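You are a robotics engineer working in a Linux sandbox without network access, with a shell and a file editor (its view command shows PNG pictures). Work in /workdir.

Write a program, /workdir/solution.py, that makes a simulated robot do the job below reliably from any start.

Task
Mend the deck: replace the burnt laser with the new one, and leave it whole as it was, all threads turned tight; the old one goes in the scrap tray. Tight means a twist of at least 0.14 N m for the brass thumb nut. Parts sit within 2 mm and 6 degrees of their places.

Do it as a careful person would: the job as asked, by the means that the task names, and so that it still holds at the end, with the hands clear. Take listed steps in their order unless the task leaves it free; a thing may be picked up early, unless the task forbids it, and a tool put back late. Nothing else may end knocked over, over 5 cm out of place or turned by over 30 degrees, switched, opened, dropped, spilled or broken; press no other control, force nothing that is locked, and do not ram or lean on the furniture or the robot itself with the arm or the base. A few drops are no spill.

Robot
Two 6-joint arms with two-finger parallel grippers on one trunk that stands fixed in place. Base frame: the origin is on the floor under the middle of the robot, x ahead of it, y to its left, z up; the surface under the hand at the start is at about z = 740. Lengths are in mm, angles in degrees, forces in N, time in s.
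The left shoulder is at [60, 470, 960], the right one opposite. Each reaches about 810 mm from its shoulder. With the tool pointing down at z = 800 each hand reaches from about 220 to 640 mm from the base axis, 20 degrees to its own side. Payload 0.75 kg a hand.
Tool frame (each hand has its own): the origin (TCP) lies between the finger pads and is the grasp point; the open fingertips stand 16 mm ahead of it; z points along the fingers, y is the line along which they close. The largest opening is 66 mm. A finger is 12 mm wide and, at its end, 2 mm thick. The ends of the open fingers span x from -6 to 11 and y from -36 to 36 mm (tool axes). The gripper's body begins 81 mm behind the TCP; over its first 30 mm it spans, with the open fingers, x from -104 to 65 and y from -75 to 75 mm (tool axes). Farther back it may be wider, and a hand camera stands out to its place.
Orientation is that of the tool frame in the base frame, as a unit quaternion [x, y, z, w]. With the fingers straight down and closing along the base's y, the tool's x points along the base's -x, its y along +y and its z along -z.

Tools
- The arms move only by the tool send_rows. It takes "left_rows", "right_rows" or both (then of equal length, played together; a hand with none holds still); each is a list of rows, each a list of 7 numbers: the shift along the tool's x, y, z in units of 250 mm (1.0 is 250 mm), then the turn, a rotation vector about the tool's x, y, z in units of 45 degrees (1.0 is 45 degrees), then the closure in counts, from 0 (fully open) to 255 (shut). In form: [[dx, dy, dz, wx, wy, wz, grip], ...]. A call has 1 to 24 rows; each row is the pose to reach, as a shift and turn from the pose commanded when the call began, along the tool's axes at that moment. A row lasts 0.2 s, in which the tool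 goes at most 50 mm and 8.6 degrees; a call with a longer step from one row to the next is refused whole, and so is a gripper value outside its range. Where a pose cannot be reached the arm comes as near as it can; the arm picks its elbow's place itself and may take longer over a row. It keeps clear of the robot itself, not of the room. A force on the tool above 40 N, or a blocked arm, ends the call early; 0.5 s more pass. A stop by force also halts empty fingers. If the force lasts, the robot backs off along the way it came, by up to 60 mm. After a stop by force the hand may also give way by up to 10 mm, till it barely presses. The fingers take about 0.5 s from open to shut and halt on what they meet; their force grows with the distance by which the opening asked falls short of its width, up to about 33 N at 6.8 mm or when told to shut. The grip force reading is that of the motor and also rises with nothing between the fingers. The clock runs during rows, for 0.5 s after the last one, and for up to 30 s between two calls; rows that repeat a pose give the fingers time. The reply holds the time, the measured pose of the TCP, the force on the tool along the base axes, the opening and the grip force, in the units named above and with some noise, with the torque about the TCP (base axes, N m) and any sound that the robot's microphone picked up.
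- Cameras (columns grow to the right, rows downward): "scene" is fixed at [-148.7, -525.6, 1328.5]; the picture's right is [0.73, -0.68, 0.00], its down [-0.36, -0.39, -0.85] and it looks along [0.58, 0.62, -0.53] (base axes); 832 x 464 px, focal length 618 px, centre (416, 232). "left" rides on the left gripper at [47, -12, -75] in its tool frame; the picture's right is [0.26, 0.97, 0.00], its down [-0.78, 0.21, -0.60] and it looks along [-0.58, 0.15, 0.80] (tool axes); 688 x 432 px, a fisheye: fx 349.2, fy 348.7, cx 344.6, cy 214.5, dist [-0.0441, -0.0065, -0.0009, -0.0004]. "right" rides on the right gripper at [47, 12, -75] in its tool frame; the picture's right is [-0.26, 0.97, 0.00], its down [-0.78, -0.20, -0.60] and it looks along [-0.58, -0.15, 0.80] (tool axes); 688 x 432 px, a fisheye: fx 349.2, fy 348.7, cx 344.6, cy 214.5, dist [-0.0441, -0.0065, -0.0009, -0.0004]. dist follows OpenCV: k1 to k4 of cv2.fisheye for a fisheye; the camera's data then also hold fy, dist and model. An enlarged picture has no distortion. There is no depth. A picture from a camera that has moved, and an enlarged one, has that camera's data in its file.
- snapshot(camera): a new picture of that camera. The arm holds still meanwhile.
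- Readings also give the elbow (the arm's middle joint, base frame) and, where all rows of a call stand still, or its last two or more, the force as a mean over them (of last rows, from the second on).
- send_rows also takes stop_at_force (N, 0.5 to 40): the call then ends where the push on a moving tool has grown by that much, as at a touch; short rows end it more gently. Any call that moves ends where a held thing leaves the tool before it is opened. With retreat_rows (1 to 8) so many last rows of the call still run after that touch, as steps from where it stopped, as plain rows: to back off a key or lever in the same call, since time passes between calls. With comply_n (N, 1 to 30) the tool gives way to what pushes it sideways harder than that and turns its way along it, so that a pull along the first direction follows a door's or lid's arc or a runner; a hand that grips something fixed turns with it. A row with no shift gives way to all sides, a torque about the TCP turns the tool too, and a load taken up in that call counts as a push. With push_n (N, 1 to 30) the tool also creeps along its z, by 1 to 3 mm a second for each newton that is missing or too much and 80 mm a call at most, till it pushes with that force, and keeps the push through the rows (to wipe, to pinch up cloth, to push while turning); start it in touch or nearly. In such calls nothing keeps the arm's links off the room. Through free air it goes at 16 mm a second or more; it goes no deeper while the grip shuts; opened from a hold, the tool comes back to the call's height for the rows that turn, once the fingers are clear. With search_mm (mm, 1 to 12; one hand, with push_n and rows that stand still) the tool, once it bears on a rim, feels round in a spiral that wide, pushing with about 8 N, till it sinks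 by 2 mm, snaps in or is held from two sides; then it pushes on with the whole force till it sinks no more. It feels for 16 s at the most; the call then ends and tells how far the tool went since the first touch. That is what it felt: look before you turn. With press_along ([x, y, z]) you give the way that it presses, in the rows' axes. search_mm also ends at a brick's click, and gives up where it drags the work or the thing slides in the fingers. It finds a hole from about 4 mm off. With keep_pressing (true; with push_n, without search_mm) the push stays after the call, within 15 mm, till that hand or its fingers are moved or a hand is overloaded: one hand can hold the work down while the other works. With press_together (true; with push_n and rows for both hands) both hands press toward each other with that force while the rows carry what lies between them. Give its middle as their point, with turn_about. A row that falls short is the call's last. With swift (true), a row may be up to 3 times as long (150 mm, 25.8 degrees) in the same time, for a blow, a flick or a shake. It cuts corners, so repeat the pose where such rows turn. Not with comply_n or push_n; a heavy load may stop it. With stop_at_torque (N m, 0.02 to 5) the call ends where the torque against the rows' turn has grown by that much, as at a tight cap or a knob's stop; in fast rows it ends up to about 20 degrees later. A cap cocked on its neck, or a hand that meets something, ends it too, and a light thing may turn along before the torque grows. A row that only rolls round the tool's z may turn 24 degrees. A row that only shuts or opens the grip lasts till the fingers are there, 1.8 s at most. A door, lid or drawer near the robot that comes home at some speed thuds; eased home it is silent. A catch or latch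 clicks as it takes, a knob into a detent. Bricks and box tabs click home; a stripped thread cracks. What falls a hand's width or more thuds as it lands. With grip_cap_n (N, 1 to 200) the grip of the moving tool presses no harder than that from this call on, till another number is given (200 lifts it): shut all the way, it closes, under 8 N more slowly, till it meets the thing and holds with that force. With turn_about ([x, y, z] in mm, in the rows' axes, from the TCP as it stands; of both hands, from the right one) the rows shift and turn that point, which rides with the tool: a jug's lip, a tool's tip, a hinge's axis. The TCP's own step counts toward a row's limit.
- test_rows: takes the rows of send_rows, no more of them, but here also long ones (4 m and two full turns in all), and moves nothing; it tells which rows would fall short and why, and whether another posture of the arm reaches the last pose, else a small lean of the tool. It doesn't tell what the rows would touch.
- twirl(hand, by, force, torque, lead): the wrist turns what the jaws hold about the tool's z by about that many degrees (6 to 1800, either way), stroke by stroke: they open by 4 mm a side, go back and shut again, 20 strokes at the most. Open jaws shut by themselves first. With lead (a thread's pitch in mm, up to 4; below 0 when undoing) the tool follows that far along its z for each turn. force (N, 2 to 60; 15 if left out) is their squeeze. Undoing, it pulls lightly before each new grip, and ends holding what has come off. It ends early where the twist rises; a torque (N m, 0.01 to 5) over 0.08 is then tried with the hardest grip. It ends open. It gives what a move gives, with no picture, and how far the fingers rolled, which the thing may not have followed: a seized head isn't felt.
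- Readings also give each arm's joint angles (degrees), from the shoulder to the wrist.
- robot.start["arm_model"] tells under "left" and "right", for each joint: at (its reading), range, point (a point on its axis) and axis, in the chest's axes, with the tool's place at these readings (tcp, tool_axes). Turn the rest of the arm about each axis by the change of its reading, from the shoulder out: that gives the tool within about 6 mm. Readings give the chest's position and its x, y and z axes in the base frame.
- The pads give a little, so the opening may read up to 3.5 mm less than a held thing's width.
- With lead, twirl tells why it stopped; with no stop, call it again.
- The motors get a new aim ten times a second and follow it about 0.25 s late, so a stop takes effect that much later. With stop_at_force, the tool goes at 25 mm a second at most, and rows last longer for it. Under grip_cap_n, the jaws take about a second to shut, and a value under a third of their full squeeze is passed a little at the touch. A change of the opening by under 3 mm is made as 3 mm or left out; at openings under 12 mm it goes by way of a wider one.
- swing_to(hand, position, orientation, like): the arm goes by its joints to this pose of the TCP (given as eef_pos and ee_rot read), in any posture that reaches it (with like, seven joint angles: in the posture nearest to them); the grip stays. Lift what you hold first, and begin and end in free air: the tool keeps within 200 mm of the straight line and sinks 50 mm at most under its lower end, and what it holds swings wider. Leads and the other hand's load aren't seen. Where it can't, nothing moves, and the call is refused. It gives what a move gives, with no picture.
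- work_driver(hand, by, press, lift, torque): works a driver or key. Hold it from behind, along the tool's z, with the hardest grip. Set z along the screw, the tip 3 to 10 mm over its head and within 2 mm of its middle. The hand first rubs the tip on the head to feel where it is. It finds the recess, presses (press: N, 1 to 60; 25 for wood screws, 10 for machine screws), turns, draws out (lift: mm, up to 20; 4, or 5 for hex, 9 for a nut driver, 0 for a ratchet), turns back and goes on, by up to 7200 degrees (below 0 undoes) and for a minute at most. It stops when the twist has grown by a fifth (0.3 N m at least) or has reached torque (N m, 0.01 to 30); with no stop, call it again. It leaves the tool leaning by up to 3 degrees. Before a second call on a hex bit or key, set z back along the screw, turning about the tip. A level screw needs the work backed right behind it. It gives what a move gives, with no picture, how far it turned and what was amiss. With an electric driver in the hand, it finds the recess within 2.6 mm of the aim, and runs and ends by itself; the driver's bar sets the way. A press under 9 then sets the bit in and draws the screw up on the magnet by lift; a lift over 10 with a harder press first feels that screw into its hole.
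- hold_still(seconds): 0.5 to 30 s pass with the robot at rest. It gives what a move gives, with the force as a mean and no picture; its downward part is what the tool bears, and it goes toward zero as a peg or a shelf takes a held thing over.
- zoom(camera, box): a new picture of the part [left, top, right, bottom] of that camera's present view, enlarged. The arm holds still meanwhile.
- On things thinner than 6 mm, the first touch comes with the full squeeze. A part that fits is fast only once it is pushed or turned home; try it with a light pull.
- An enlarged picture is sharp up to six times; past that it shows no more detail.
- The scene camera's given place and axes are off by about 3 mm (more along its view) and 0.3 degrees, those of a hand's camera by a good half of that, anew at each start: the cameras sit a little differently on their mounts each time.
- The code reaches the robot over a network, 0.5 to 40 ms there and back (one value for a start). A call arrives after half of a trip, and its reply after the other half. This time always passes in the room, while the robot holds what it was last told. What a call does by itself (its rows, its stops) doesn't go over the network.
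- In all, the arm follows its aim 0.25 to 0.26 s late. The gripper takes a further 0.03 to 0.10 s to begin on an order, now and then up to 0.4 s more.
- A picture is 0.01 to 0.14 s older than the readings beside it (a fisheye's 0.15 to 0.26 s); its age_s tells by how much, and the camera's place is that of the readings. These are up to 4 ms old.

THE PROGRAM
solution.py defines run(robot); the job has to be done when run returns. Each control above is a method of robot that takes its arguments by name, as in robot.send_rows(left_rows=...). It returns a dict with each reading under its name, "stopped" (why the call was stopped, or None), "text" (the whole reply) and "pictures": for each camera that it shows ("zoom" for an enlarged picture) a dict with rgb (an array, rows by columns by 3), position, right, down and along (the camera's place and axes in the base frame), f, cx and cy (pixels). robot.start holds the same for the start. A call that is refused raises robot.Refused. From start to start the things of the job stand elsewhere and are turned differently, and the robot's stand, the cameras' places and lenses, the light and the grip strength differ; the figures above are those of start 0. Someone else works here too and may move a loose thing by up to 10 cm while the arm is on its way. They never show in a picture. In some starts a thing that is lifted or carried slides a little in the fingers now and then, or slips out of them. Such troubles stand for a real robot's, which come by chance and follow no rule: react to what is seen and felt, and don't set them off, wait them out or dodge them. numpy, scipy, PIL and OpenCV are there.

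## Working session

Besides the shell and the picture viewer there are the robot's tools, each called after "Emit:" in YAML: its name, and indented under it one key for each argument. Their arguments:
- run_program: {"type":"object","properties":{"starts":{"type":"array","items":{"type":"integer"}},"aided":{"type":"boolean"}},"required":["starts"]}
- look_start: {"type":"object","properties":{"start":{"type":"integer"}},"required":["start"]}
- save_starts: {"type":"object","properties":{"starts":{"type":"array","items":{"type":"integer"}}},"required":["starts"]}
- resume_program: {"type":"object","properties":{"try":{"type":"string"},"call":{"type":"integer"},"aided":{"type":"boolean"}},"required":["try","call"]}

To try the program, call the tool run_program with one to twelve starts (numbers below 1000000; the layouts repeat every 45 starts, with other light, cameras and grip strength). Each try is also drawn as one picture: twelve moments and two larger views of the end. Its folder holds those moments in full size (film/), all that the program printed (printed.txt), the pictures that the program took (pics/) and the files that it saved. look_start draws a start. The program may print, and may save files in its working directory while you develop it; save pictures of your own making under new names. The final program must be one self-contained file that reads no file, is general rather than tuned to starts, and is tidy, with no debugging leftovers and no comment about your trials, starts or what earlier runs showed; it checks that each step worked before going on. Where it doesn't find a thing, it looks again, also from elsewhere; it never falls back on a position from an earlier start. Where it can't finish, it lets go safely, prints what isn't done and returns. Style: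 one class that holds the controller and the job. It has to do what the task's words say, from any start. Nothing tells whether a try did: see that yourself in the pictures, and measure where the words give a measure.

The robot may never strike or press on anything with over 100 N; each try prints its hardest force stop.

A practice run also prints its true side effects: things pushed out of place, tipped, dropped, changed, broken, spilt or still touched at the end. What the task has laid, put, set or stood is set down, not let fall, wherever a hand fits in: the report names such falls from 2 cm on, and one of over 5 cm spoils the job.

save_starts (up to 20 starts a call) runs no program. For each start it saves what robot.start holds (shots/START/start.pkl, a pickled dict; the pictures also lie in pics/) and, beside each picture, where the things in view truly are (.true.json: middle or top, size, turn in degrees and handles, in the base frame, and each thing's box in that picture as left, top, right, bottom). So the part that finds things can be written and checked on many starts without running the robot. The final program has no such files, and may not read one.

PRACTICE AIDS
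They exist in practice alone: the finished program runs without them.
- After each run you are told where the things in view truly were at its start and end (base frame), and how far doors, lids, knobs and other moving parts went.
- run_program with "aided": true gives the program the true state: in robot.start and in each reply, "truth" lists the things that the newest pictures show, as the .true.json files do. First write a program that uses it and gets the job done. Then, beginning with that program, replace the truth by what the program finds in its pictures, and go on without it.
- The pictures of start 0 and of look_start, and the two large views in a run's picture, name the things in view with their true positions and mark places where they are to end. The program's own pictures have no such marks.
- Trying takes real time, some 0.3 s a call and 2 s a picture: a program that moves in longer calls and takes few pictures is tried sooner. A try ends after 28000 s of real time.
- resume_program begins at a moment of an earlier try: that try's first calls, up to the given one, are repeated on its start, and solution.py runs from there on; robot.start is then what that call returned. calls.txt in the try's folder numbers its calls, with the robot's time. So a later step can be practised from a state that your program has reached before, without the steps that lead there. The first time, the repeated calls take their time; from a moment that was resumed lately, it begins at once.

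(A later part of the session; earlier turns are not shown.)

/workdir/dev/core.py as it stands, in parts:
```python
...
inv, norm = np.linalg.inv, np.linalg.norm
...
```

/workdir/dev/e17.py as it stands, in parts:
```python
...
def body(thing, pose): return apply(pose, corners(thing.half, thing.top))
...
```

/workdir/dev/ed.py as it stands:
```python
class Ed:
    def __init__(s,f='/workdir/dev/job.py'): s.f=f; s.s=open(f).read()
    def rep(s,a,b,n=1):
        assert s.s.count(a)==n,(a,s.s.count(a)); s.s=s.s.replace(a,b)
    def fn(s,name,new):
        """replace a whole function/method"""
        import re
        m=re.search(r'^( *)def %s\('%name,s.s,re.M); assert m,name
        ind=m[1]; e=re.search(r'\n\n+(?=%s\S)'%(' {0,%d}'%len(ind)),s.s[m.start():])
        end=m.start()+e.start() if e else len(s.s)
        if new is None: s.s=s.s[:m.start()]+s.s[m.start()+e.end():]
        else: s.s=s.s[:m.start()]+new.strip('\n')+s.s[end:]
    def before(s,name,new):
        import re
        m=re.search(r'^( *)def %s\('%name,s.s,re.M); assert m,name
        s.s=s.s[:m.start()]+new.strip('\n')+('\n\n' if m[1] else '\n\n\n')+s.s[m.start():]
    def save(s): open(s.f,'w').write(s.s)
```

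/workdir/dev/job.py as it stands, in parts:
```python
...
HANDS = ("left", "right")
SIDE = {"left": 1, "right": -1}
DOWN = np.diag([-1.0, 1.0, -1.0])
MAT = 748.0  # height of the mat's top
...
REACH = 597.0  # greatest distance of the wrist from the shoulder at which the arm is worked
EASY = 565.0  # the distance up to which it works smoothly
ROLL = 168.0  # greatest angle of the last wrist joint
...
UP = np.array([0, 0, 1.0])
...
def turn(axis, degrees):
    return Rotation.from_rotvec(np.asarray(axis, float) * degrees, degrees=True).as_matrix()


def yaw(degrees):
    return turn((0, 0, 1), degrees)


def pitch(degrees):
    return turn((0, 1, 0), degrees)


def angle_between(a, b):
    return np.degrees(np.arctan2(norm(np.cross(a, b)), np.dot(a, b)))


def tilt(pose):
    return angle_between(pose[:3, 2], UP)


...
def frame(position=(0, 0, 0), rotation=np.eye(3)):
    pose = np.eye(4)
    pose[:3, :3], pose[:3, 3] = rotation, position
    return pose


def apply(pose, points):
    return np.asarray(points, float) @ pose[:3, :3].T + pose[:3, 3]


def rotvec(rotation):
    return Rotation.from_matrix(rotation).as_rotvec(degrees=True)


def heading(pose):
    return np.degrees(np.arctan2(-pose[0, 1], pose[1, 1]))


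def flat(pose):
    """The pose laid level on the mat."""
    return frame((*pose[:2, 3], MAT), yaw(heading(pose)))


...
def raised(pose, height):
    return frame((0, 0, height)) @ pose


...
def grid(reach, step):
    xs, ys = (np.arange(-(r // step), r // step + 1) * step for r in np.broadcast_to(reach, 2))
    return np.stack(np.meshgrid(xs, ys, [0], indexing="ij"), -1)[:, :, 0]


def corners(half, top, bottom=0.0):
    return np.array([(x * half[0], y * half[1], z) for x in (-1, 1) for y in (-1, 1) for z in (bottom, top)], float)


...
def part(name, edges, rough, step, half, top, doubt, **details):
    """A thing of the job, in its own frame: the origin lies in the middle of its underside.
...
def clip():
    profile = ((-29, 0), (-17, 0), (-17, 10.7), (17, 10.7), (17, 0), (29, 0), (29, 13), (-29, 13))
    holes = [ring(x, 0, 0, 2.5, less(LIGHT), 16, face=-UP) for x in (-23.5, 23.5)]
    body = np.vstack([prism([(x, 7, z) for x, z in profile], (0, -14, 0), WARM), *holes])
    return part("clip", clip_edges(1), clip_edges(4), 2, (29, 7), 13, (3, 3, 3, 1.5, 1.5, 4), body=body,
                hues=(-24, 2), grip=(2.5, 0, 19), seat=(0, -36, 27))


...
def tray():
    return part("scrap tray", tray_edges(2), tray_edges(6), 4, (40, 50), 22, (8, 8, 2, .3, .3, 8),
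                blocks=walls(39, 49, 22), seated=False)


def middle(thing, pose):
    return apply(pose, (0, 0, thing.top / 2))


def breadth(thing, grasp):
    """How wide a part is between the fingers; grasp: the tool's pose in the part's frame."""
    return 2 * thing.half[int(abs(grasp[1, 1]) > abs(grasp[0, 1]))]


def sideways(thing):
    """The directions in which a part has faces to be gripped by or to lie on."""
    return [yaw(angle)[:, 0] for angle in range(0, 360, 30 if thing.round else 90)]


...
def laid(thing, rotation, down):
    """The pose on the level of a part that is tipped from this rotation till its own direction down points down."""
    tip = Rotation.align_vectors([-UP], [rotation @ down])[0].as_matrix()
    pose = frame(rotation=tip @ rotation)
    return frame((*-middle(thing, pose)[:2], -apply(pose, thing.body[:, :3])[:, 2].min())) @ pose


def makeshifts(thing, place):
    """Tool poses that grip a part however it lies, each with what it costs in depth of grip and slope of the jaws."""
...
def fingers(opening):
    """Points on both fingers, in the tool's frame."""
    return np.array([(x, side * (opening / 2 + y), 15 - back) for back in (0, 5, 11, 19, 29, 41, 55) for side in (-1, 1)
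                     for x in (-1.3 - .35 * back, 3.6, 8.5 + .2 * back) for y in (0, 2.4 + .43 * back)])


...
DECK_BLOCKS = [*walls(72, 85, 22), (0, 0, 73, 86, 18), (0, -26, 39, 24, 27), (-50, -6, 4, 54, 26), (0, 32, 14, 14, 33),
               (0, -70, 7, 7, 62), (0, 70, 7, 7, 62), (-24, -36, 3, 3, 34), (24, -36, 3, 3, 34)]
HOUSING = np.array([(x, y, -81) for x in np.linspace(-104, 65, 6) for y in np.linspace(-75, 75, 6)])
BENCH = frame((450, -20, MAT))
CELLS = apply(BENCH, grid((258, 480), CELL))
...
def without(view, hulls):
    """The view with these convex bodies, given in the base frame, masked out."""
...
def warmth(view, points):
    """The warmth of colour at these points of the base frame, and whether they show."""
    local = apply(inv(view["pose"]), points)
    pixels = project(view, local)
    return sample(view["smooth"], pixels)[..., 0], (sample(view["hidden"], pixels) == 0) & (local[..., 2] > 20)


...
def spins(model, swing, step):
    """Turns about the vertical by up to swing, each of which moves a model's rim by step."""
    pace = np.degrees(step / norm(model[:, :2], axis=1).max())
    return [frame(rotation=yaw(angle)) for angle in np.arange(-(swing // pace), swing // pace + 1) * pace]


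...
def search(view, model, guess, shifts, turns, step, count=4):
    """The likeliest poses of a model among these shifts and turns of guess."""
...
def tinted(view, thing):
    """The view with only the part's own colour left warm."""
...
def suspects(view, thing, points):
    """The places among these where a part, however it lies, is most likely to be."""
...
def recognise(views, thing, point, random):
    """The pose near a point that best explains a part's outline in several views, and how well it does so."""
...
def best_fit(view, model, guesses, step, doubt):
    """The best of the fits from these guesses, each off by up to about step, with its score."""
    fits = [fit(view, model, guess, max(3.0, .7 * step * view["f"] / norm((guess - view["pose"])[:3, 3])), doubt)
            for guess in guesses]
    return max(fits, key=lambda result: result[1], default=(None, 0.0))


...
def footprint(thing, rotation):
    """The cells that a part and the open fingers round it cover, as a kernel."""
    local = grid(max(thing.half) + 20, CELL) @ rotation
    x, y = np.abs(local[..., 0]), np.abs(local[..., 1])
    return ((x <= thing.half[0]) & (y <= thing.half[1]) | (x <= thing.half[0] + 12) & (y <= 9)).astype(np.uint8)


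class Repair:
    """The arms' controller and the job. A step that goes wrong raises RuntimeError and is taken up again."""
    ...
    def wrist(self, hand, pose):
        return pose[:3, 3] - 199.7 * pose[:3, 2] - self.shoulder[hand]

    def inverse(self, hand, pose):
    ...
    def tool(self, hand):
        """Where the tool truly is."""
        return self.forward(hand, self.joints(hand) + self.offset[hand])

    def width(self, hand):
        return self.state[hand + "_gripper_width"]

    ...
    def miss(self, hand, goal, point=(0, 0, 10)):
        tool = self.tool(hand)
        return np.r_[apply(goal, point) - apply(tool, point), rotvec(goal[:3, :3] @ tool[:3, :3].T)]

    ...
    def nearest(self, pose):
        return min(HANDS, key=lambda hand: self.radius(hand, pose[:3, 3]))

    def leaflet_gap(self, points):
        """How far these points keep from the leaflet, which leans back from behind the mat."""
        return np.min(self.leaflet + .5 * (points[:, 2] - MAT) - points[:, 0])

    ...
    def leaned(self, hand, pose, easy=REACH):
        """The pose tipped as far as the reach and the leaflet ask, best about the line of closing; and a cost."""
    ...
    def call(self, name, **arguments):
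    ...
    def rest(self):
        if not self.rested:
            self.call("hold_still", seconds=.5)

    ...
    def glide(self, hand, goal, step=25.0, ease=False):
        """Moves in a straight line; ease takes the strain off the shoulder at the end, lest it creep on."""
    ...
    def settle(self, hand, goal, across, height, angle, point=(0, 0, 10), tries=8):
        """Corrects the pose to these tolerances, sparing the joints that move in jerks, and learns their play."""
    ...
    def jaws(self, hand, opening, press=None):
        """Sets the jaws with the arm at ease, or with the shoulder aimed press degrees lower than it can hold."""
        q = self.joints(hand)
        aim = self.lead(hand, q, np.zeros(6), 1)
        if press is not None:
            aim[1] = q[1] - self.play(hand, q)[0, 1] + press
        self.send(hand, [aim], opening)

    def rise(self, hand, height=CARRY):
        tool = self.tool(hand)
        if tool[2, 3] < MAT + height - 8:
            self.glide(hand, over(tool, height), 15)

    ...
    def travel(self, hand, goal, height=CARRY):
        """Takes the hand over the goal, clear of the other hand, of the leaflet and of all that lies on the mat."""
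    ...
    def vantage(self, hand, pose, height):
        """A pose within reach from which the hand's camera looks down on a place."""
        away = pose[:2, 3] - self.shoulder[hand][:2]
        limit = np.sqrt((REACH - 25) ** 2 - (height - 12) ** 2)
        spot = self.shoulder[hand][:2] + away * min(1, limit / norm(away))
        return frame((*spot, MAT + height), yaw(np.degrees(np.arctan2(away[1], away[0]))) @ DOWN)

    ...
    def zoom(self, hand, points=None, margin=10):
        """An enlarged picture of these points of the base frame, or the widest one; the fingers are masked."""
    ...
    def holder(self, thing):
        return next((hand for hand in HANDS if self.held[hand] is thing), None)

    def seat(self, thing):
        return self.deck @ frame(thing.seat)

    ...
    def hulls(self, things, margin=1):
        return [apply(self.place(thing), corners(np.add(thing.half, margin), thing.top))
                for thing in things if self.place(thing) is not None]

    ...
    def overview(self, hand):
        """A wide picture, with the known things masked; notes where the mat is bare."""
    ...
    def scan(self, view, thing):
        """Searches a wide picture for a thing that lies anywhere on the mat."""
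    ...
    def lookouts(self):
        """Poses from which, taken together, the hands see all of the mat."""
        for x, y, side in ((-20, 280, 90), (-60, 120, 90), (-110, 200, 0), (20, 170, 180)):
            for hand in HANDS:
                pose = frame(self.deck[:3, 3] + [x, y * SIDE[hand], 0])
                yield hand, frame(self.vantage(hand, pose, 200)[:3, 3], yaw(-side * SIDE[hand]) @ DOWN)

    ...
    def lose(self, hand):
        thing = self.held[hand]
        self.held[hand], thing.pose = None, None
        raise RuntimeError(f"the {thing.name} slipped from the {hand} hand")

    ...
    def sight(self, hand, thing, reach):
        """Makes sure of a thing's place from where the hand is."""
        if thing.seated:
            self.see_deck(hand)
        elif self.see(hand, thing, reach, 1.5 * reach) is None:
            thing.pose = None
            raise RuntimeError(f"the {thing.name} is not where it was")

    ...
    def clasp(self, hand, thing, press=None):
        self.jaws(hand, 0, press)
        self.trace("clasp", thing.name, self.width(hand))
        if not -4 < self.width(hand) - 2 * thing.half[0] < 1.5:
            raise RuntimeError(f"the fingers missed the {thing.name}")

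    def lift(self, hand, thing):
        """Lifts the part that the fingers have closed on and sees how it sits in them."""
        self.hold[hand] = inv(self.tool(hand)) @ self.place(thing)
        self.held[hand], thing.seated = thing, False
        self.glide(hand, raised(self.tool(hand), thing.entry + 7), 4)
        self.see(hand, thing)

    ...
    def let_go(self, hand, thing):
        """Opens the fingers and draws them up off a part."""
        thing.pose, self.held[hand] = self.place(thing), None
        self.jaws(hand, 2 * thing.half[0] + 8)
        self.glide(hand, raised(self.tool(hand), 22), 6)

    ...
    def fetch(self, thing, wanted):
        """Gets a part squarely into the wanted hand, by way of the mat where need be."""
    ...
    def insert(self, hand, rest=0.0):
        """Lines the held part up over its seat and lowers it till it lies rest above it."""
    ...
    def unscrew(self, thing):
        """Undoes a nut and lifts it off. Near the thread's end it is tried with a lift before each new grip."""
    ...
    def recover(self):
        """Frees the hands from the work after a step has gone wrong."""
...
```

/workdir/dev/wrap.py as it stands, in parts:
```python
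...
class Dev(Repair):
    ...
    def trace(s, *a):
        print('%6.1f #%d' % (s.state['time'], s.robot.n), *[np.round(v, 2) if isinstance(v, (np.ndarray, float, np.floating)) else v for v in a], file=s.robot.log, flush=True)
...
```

```bash
cd /workdir && python3 - <<'E'
import sys; sys.path.insert(0,'dev')
from ed import Ed
e=Ed()
e.fn('feasible','''
    def feasible(self, hand, pose):
        q = self.inverse(hand, pose)
        return (norm(self.wrist(hand, pose)) < REACH and self.leaflet_gap(apply(pose, HOUSING)) > 3
                and 15 < q[4] < 120 and abs(q[5]) < ROLL - 3)
''')
e.rep('''        elif "out of reach" in self.state["text"]:
            raise RuntimeError("the arm fell short of its goal")
''','')
e.rep('''        if not self.state["stopped"]:
            self.aim[hand] = aim
''','''        if "out of reach" in self.state["text"]:
            self.call("send_rows", **{hand + "_rows": [[0, 0, -.04, 0, 0, 0, self.grip[hand]]]})
            raise RuntimeError(f"the {hand} arm fell short of its goal")
        if not self.state["stopped"]:
            self.aim[hand] = aim
''')
e.rep("(self.width(hand) < 2 * thing.half[0] - 6):","self.width(hand) < 2 * min(thing.half) - 6:")
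e.fn('see','''
    def see(self, hand, thing, reach=8, swing=8, guess=None):
        """Looks for a thing near where it should be; gives its pose or None."""
        self.rest()
        guess = self.place(thing) if guess is None else guess
        view = self.zoom(hand, apply(guess, corners(np.add(thing.half, reach), thing.top)), 8)
        if thing is self.held[hand]:
            view["hidden"] = view["whole"]
        elif self.held[hand] is not None:
            view = without(view, self.hulls([self.held[hand]]))
        if tilt(guess) < 20:
            turns = spins(thing.rough, swing * (not thing.round), thing.step)
            guesses = search(view, thing.rough, guess, grid(reach, thing.step), turns, thing.step)
            pose, score = best_fit(view, thing.edges, guesses + [guess], thing.step, thing.doubt)
        else:
            view, turns = tinted(view, thing), [frame(rotation=guess[:3, :3])]
            guesses = search(view, thing.body, frame(guess[:3, 3]), grid(reach, 1.5), turns, 1.5)
            pose, score = best_fit(view, thing.body, guesses, 1.5, (1.5, 1.5, 1.5, 1.5, 1.5, 1.5))
        self.trace("see", thing.name, score, (inv(guess) @ pose)[:3, 3] if score else 0, rotvec((inv(guess) @ pose)[:3, :3]) if score else 0)
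        if score < (.25 if tilt(guess) >= 20 else .33 if thing.round else .45):
            return None
        thing.pose = pose
        if thing is self.held[hand]:
            self.hold[hand] = inv(self.tool(hand)) @ pose
        return pose
''')
e.rep("spins(thing.rough, 180, thing.step), thing.step, 8)","spins(thing.rough, 180, thing.step), thing.step, 8)")
e.fn('find','''
    def gaze(self, hand, point, height, swing=0):
        """Takes the open hand to where its camera sees a point, from the shoulder's side or swung round from it."""
        rotation = yaw(self.inverse(hand, frame(point, DOWN))[0] + swing)
        self.grip[hand] = 0.0
        spot = self.vantage(hand, frame(point - 55 * rotation[:, 0]), height)[:3, 3]
        self.travel(hand, frame(spot, rotation @ DOWN), height)

    def rounds(self, near):
        """Takes the hands to one lookout after another, beginning at a given place; names the hand each time."""
        for swing in (0, -90, 90) * (near is not None):
            hand = self.nearest(frame(near))
            self.gaze(hand, near, 200, swing)
            yield hand
        for hand, pose in self.lookouts():
            self.grip[hand] = 0.0
            self.travel(hand, pose, 200)
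            yield hand

    def find(self, thing):
        """Looks for a thing that stands upright somewhere on the mat."""
        for hand in self.rounds(thing.near):
            thing.pose = self.scan(self.overview(hand), thing)
            if thing.pose is not None:
                return
        raise RuntimeError(f"the {thing.name} is not to be seen")

    def sifted(self, view, thing):
        """The view without what could be mistaken for a part: its twin and the other parts on the mat."""
        others = [other for other in self.things if other.half == thing.half or not (other.seated or other is self.tray)]
        return without(view, self.hulls(others))

    def leads(self, thing):
        """Places where a part that has gone astray may lie."""
        tried = []
        for hand in self.rounds(thing.near):
            view = tinted(self.sifted(self.zoom(hand), thing), thing)
            points = apply(BENCH, grid((258, 480), 3.5) + 20 * UP)
            warm, shows = warmth(view, points)
            shows &= (warm > (.2 if thing.hues else -.2)) & (points[..., 0] < self.leaflet + 5)
            shows &= norm((points - thing.near)[..., :2], axis=2) < (400 if thing.round else 140)
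            for point in suspects(view, thing, points[shows]):
                if len(tried) < 8 and all(norm(point - other) > 20 for other in tried):
                    tried.append(point)
                    yield point

    def examine(self, thing, point):
        """Looks at a place from three sides; gives the pose of a part that lies there, in any way, or None."""
        hand, views = self.nearest(frame(point)), []
        for swing in (-75, 75, 0):
            self.gaze(hand, point, 115, swing)
            view = self.zoom(hand, point + corners([max(thing.half) + 34] * 2, 12, -12), 4)
            views.append(tinted(self.sifted(view, thing), thing))
        pose, score = recognise(views, thing, point, self.random)
        self.trace("examine", thing.name, point, score, middle(thing, pose), tilt(pose))
        return pose if score > .45 else None

    def retrace(self, thing):
        """Finds a part that has fallen, rolled or been moved, and how it lies."""
        for point in chain([(*thing.near[:2], MAT + 15)], self.leads(thing)):
            thing.pose = self.examine(thing, np.array(point))
            if thing.pose is not None:
                return
        raise RuntimeError(f"the {thing.name} is not to be seen")

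    def misplace(self, thing):
        """Notes that a thing is no longer known to be where it was."""
        thing.near = middle(thing, self.place(thing))
        self.held = {hand: None if other is thing else other for hand, other in self.held.items()}
        thing.pose, thing.seated = None, False
''')
e.rep("from functools import partial\n","from functools import partial\nfrom itertools import chain\n")
e.fn('lose',None)
e.rep('''                self.lose(hand)
''','''                self.misplace(thing)
                raise RuntimeError(f"the {thing.name} slipped from the {hand} hand")
''')
e.fn('choose_grasp','''
    def landing(self, thing, hold):
        """How best to set a part down from a hold, as nearly upright as the hand can lean.

        Gives the cost and, in the part's frame, the directions that point down as it touches and as it then lies.
        """
        choices = []
        for turns, face in [(0, -UP), (2, UP)] + [(1, side) for side in sideways(thing) if abs(side[:2]) @ thing.half < 20]:
            x, y, z = hold[:3, :3] @ face
            lean = np.clip(np.degrees(np.arctan2(x, z)), -32, 43)
            roll = np.clip(np.degrees(np.arctan2(-y, np.hypot(x, z))), -20, 20)
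            down = hold[:3, :3].T @ pitch(lean) @ turn((1, 0, 0), roll) @ UP
            cost = 100 * turns * (thing is not self.burnt) + 3.5 * angle_between(down, face) + .3 * np.hypot(lean, roll)
            choices.append((cost, down, face))
        return min(choices, key=lambda choice: choice[0])

    def obstacles(self, thing):
        """The blocks that make up all but this thing: the inverses of their poses and their half sizes."""
        owners = [(self.place(other), other.blocks) for other in self.things if other is not thing]
        blocks = [(inv(pose @ frame((x, y, top / 2))), (*half, top / 2))
                  for pose, blocks in owners + [(self.deck, DECK_BLOCKS)] if pose is not None for x, y, *half, top in blocks]
        return tuple(map(np.array, zip(*blocks)))

    def crowding(self, thing, place, pose, obstacles):
        """What it costs that a hand round a part comes near other things, the part's level or the robot's stand."""
        width, (inverses, halves) = breadth(thing, inv(place) @ pose), obstacles
        points = apply(pose, np.vstack([fingers(width), fingers(width + 11), HOUSING]))
        local = points @ inverses[:, :3, :3].transpose(0, 2, 1) + inverses[:, None, :3, 3]
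        gap = (np.abs(local) - halves[:, None]).max(2).min()
        level = points[:, 2].min() - apply(place, thing.body[:, :3])[:, 2].min()
        return 8 * max(3 - gap, 1.5 - level, 0) + .5 * max(250 - apply(pose, -100 * UP)[0], 0)

    def best_grasp(self, hand, thing, place):
        """The cost and the tool's pose of the least awkward way for a hand to take a part that lies there."""
        choices, obstacles = [], self.obstacles(thing)
        for flip in (0, 180):
            pose, cost = self.leaned(hand, place @ self.grasp(thing, flip), EASY if thing is self.burnt else REACH)
            choices += [(cost + flip / 90, pose)] * (pose is not None)
        if not thing.seated:
            choices += [(30 + cost + .4 * tilt(pose @ frame(rotation=DOWN)), pose)
                        for cost, pose in makeshifts(thing, place) if self.feasible(hand, pose)]
            crowded = [(self.crowding(thing, place, pose, obstacles), cost, pose) for cost, pose in choices]
            choices = [(2 * crowding + cost + self.landing(thing, inv(pose) @ place)[0]
                        + self.random.uniform(0, 10 * self.setbacks), pose) for crowding, cost, pose in crowded if crowding < 60]
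        return min(choices, key=lambda choice: choice[0], default=(np.inf, None))

    def choose_grasp(self, thing, wanted):
        """The hand and the grasp with which to take a part; the wanted hand's usual grasp if it can be had."""
        choices, place = [], self.place(thing)
        for hand in HANDS:
            cost, pose = self.best_grasp(hand, thing, place)
            if pose is not None and self.held[hand] is None:
                choices.append((cost + (38 if thing is self.burnt else 3) * (hand != wanted), hand, inv(place) @ pose))
        if not choices:
            raise RuntimeError(f"the {thing.name} is out of reach")
        self.trace("grasp", thing.name, [(round(c[0]), c[1], tilt(place @ c[2] @ frame(rotation=DOWN)).round()) for c in choices])
        return min(choices, key=lambda choice: choice[0])[1:]
''')
e.rep('''            thing.pose = None
            raise RuntimeError(f"the {thing.name} is not where it was")''','''            self.misplace(thing)
            raise RuntimeError(f"the {thing.name} is not where it was")''')
e.fn('straddle','''
    def straddle(self, hand, thing, grasp):
        """Brings the open fingers down round a part."""
        def goal(height=0):
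            pose = self.place(thing) @ grasp
            way = np.cross(pose[:3, 1], np.cross(UP, pose[:3, 1]))
            return frame(height * way / way[2]) @ pose

        self.grip[hand] = 255 * max(0, 1 - (breadth(thing, grasp) + 11) / 66)
        self.travel(hand, goal(40))
        self.sight(hand, thing, 14)
        self.glide(hand, goal(apply(self.place(thing), thing.body[:, :3])[:, 2].max() - goal()[2, 3] + 22), 12)
        self.sight(hand, thing, 8)
        self.glide(hand, goal(1), 5, ease=True)
        self.settle(hand, goal(), 1.1, 1.5, 1.3, tries=6)
        if norm(self.miss(hand, goal())[:3]) > 3.5:
            raise RuntimeError(f"the fingers did not get round the {thing.name}")
''')
e.rep('''        if not -4 < self.width(hand) - 2 * thing.half[0] < 1.5:''','''        if not -4 < self.width(hand) - breadth(thing, inv(self.place(thing)) @ self.tool(hand)) < 1.5:''')
e.fn('pick','''
    def pick(self, thing, wanted):
        if self.place(thing) is None:
            self.retrace(thing)
        hand, grasp = self.choose_grasp(thing, wanted)
        try:
            self.straddle(hand, thing, grasp)
            self.clasp(hand, thing)
        except RuntimeError:
            if thing.pose is not None and not thing.seated:
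                self.misplace(thing)
            raise
        self.lift(hand, thing)
        return hand
''')
e.rep('''        self.jaws(hand, 2 * thing.half[0] + 8)
        self.glide(hand, raised(self.tool(hand), 22), 6)

    def put''','''        self.jaws(hand, breadth(thing, inv(self.hold[hand])) + 8)
        self.glide(hand, raised(self.tool(hand), 22), 6)

    def put''')
e.rep('''        self.let_go(hand, thing)
        self.sight(hand, thing, 8)
''','''        self.let_go(hand, thing)
        if tilt(thing.pose) > 8 or self.see(hand, thing) is None:
            self.misplace(thing)
            self.retrace(thing)
''')
e.fn('set_aside','''
    def set_aside(self, hand, taker):
        """Lays the held part on a free spot of the mat from which the taker can pick it up."""
        thing, other, hold = self.held[hand], HANDS[1 - HANDS.index(hand)], self.hold[hand]
        self.rise(hand)
        self.overview(hand)
        room, obstacles, here = self.room([thing]), self.obstacles(thing), self.place(thing)
        radius = np.maximum(self.radius(hand, CELLS), self.radius(taker, CELLS))
        cost = .04 * norm((CELLS - here[:3, 3])[..., :2], axis=2) + .2 * np.maximum(radius - 550, 0)
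        cost += .5 * np.maximum(258 - CELLS[..., 0], 0) + .12 * np.maximum(620 - self.radius(other, CELLS), 0) * (taker == hand)
        usable = (self.radius(hand, CELLS) < REACH - 5) & (radius < REACH + 60) & (CELLS[..., 0] < self.leaflet - 80)
        choices = []
        for angle in range(-150, 181, 30):
            touching, lying = (laid(thing, yaw(angle) @ here[:3, :3], down) for down in self.landing(thing, hold)[1:])
            gap = cv2.erode(room, footprint(thing, lying[:3, :3]))
            merit = np.where(usable & (gap > 4), np.minimum(gap, 20) - cost - .04 * abs(angle), -np.inf).ravel()
            for cell in np.argsort(-merit)[:np.isfinite(merit).sum():13]:
                spot = frame(CELLS.reshape(-1, 3)[cell])
                goal = spot @ touching @ inv(hold)
                if self.feasible(hand, goal) and self.crowding(thing, goal @ hold, goal, obstacles) < 20:
                    choices.append((merit[cell] - min(self.best_grasp(taker, thing, spot @ lying)[0], 300), goal))
                    break
        if not choices:
            raise RuntimeError(f"there is no room for the {thing.name}")
        merit, goal = max(choices, key=lambda choice: choice[0])
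        self.trace("spot", thing.name, (goal @ hold)[:2, 3], heading(goal @ hold), tilt(goal @ hold), tilt(goal @ frame(rotation=DOWN)), merit)
        self.travel(hand, goal)
        self.put(hand, goal)
''')
e.rep("        for _ in range(4):\n            hand = self.holder","        for _ in range(6):\n            hand = self.holder")
e.rep('''        thing.pose, thing.seated = pose, False
        raise RuntimeError(f"the {thing.name} does not sit in its place")''','''        self.misplace(thing)
        raise RuntimeError(f"the {thing.name} does not sit in its place")''')
e.fn('take_off','''
    def take_off(self, thing):
        hand = self.nearest(self.seat(thing))
        if thing.seated and thing.round:
            self.unscrew(thing)
        self.set_aside(self.holder(thing) or self.pick(thing, hand), hand)
''')
e.fn('scrap','''
    def scrap(self):
        def goal():
            hold, spot = self.hold[hand], frame(raised(flat(self.tray.pose), 4)[:3, 3])
            down = self.landing(self.burnt, hold)[1]
            choices = []
            for angle in range(-180, 180, 20):
                place = spot @ laid(self.burnt, yaw(angle) @ self.place(self.burnt)[:3, :3], down)
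                pose, cost = self.leaned(hand, place @ inv(hold))
                if pose is not None:
                    choices.append((cost + .05 * abs(self.inverse(hand, pose)[5] - 180 * 0) + self.crowding(self.burnt, place, pose, self.obstacles(self.burnt)), pose))
            if not choices:
                raise RuntimeError("the scrap tray is out of reach")
            return min(choices, key=lambda choice: choice[0])[1]

        if self.tray.pose is None:
            self.find(self.tray)
        hand = self.nearest(self.tray.pose)
        self.fetch(self.burnt, hand)
        self.travel(hand, goal())
        self.sight(hand, self.tray, 20)
        self.travel(hand, goal())
        self.put(hand, goal())
        if np.any(np.abs(middle(self.burnt, inv(self.tray.pose) @ self.burnt.pose)[:2]) > np.subtract(self.tray.half, 10)):
            raise RuntimeError("the burnt laser is not in the scrap tray")
''')
e.rep('''                if count:
                    self.recover()
''','''                self.setbacks = count
                if count:
                    self.recover()
''')
e.save()
E
python3 - <<'E'
import sys,pickle,numpy as np; sys.path.insert(0,'/workdir/dev')
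from job import *
r=Repair.__new__(Repair); r.shoulder={h:np.array([60,470*SIDE[h],960.]) for h in HANDS}
print(r.inverse('left',frame((400,100,770),yaw(r.inverse('left',frame((400,100,770),DOWN))[0])@DOWN)))
E
```

```text
[-4.74195092e+01  4.40011974e+01  7.92326380e+01  0.00000000e+00
  5.67661646e+01 -1.57089018e-15]
```

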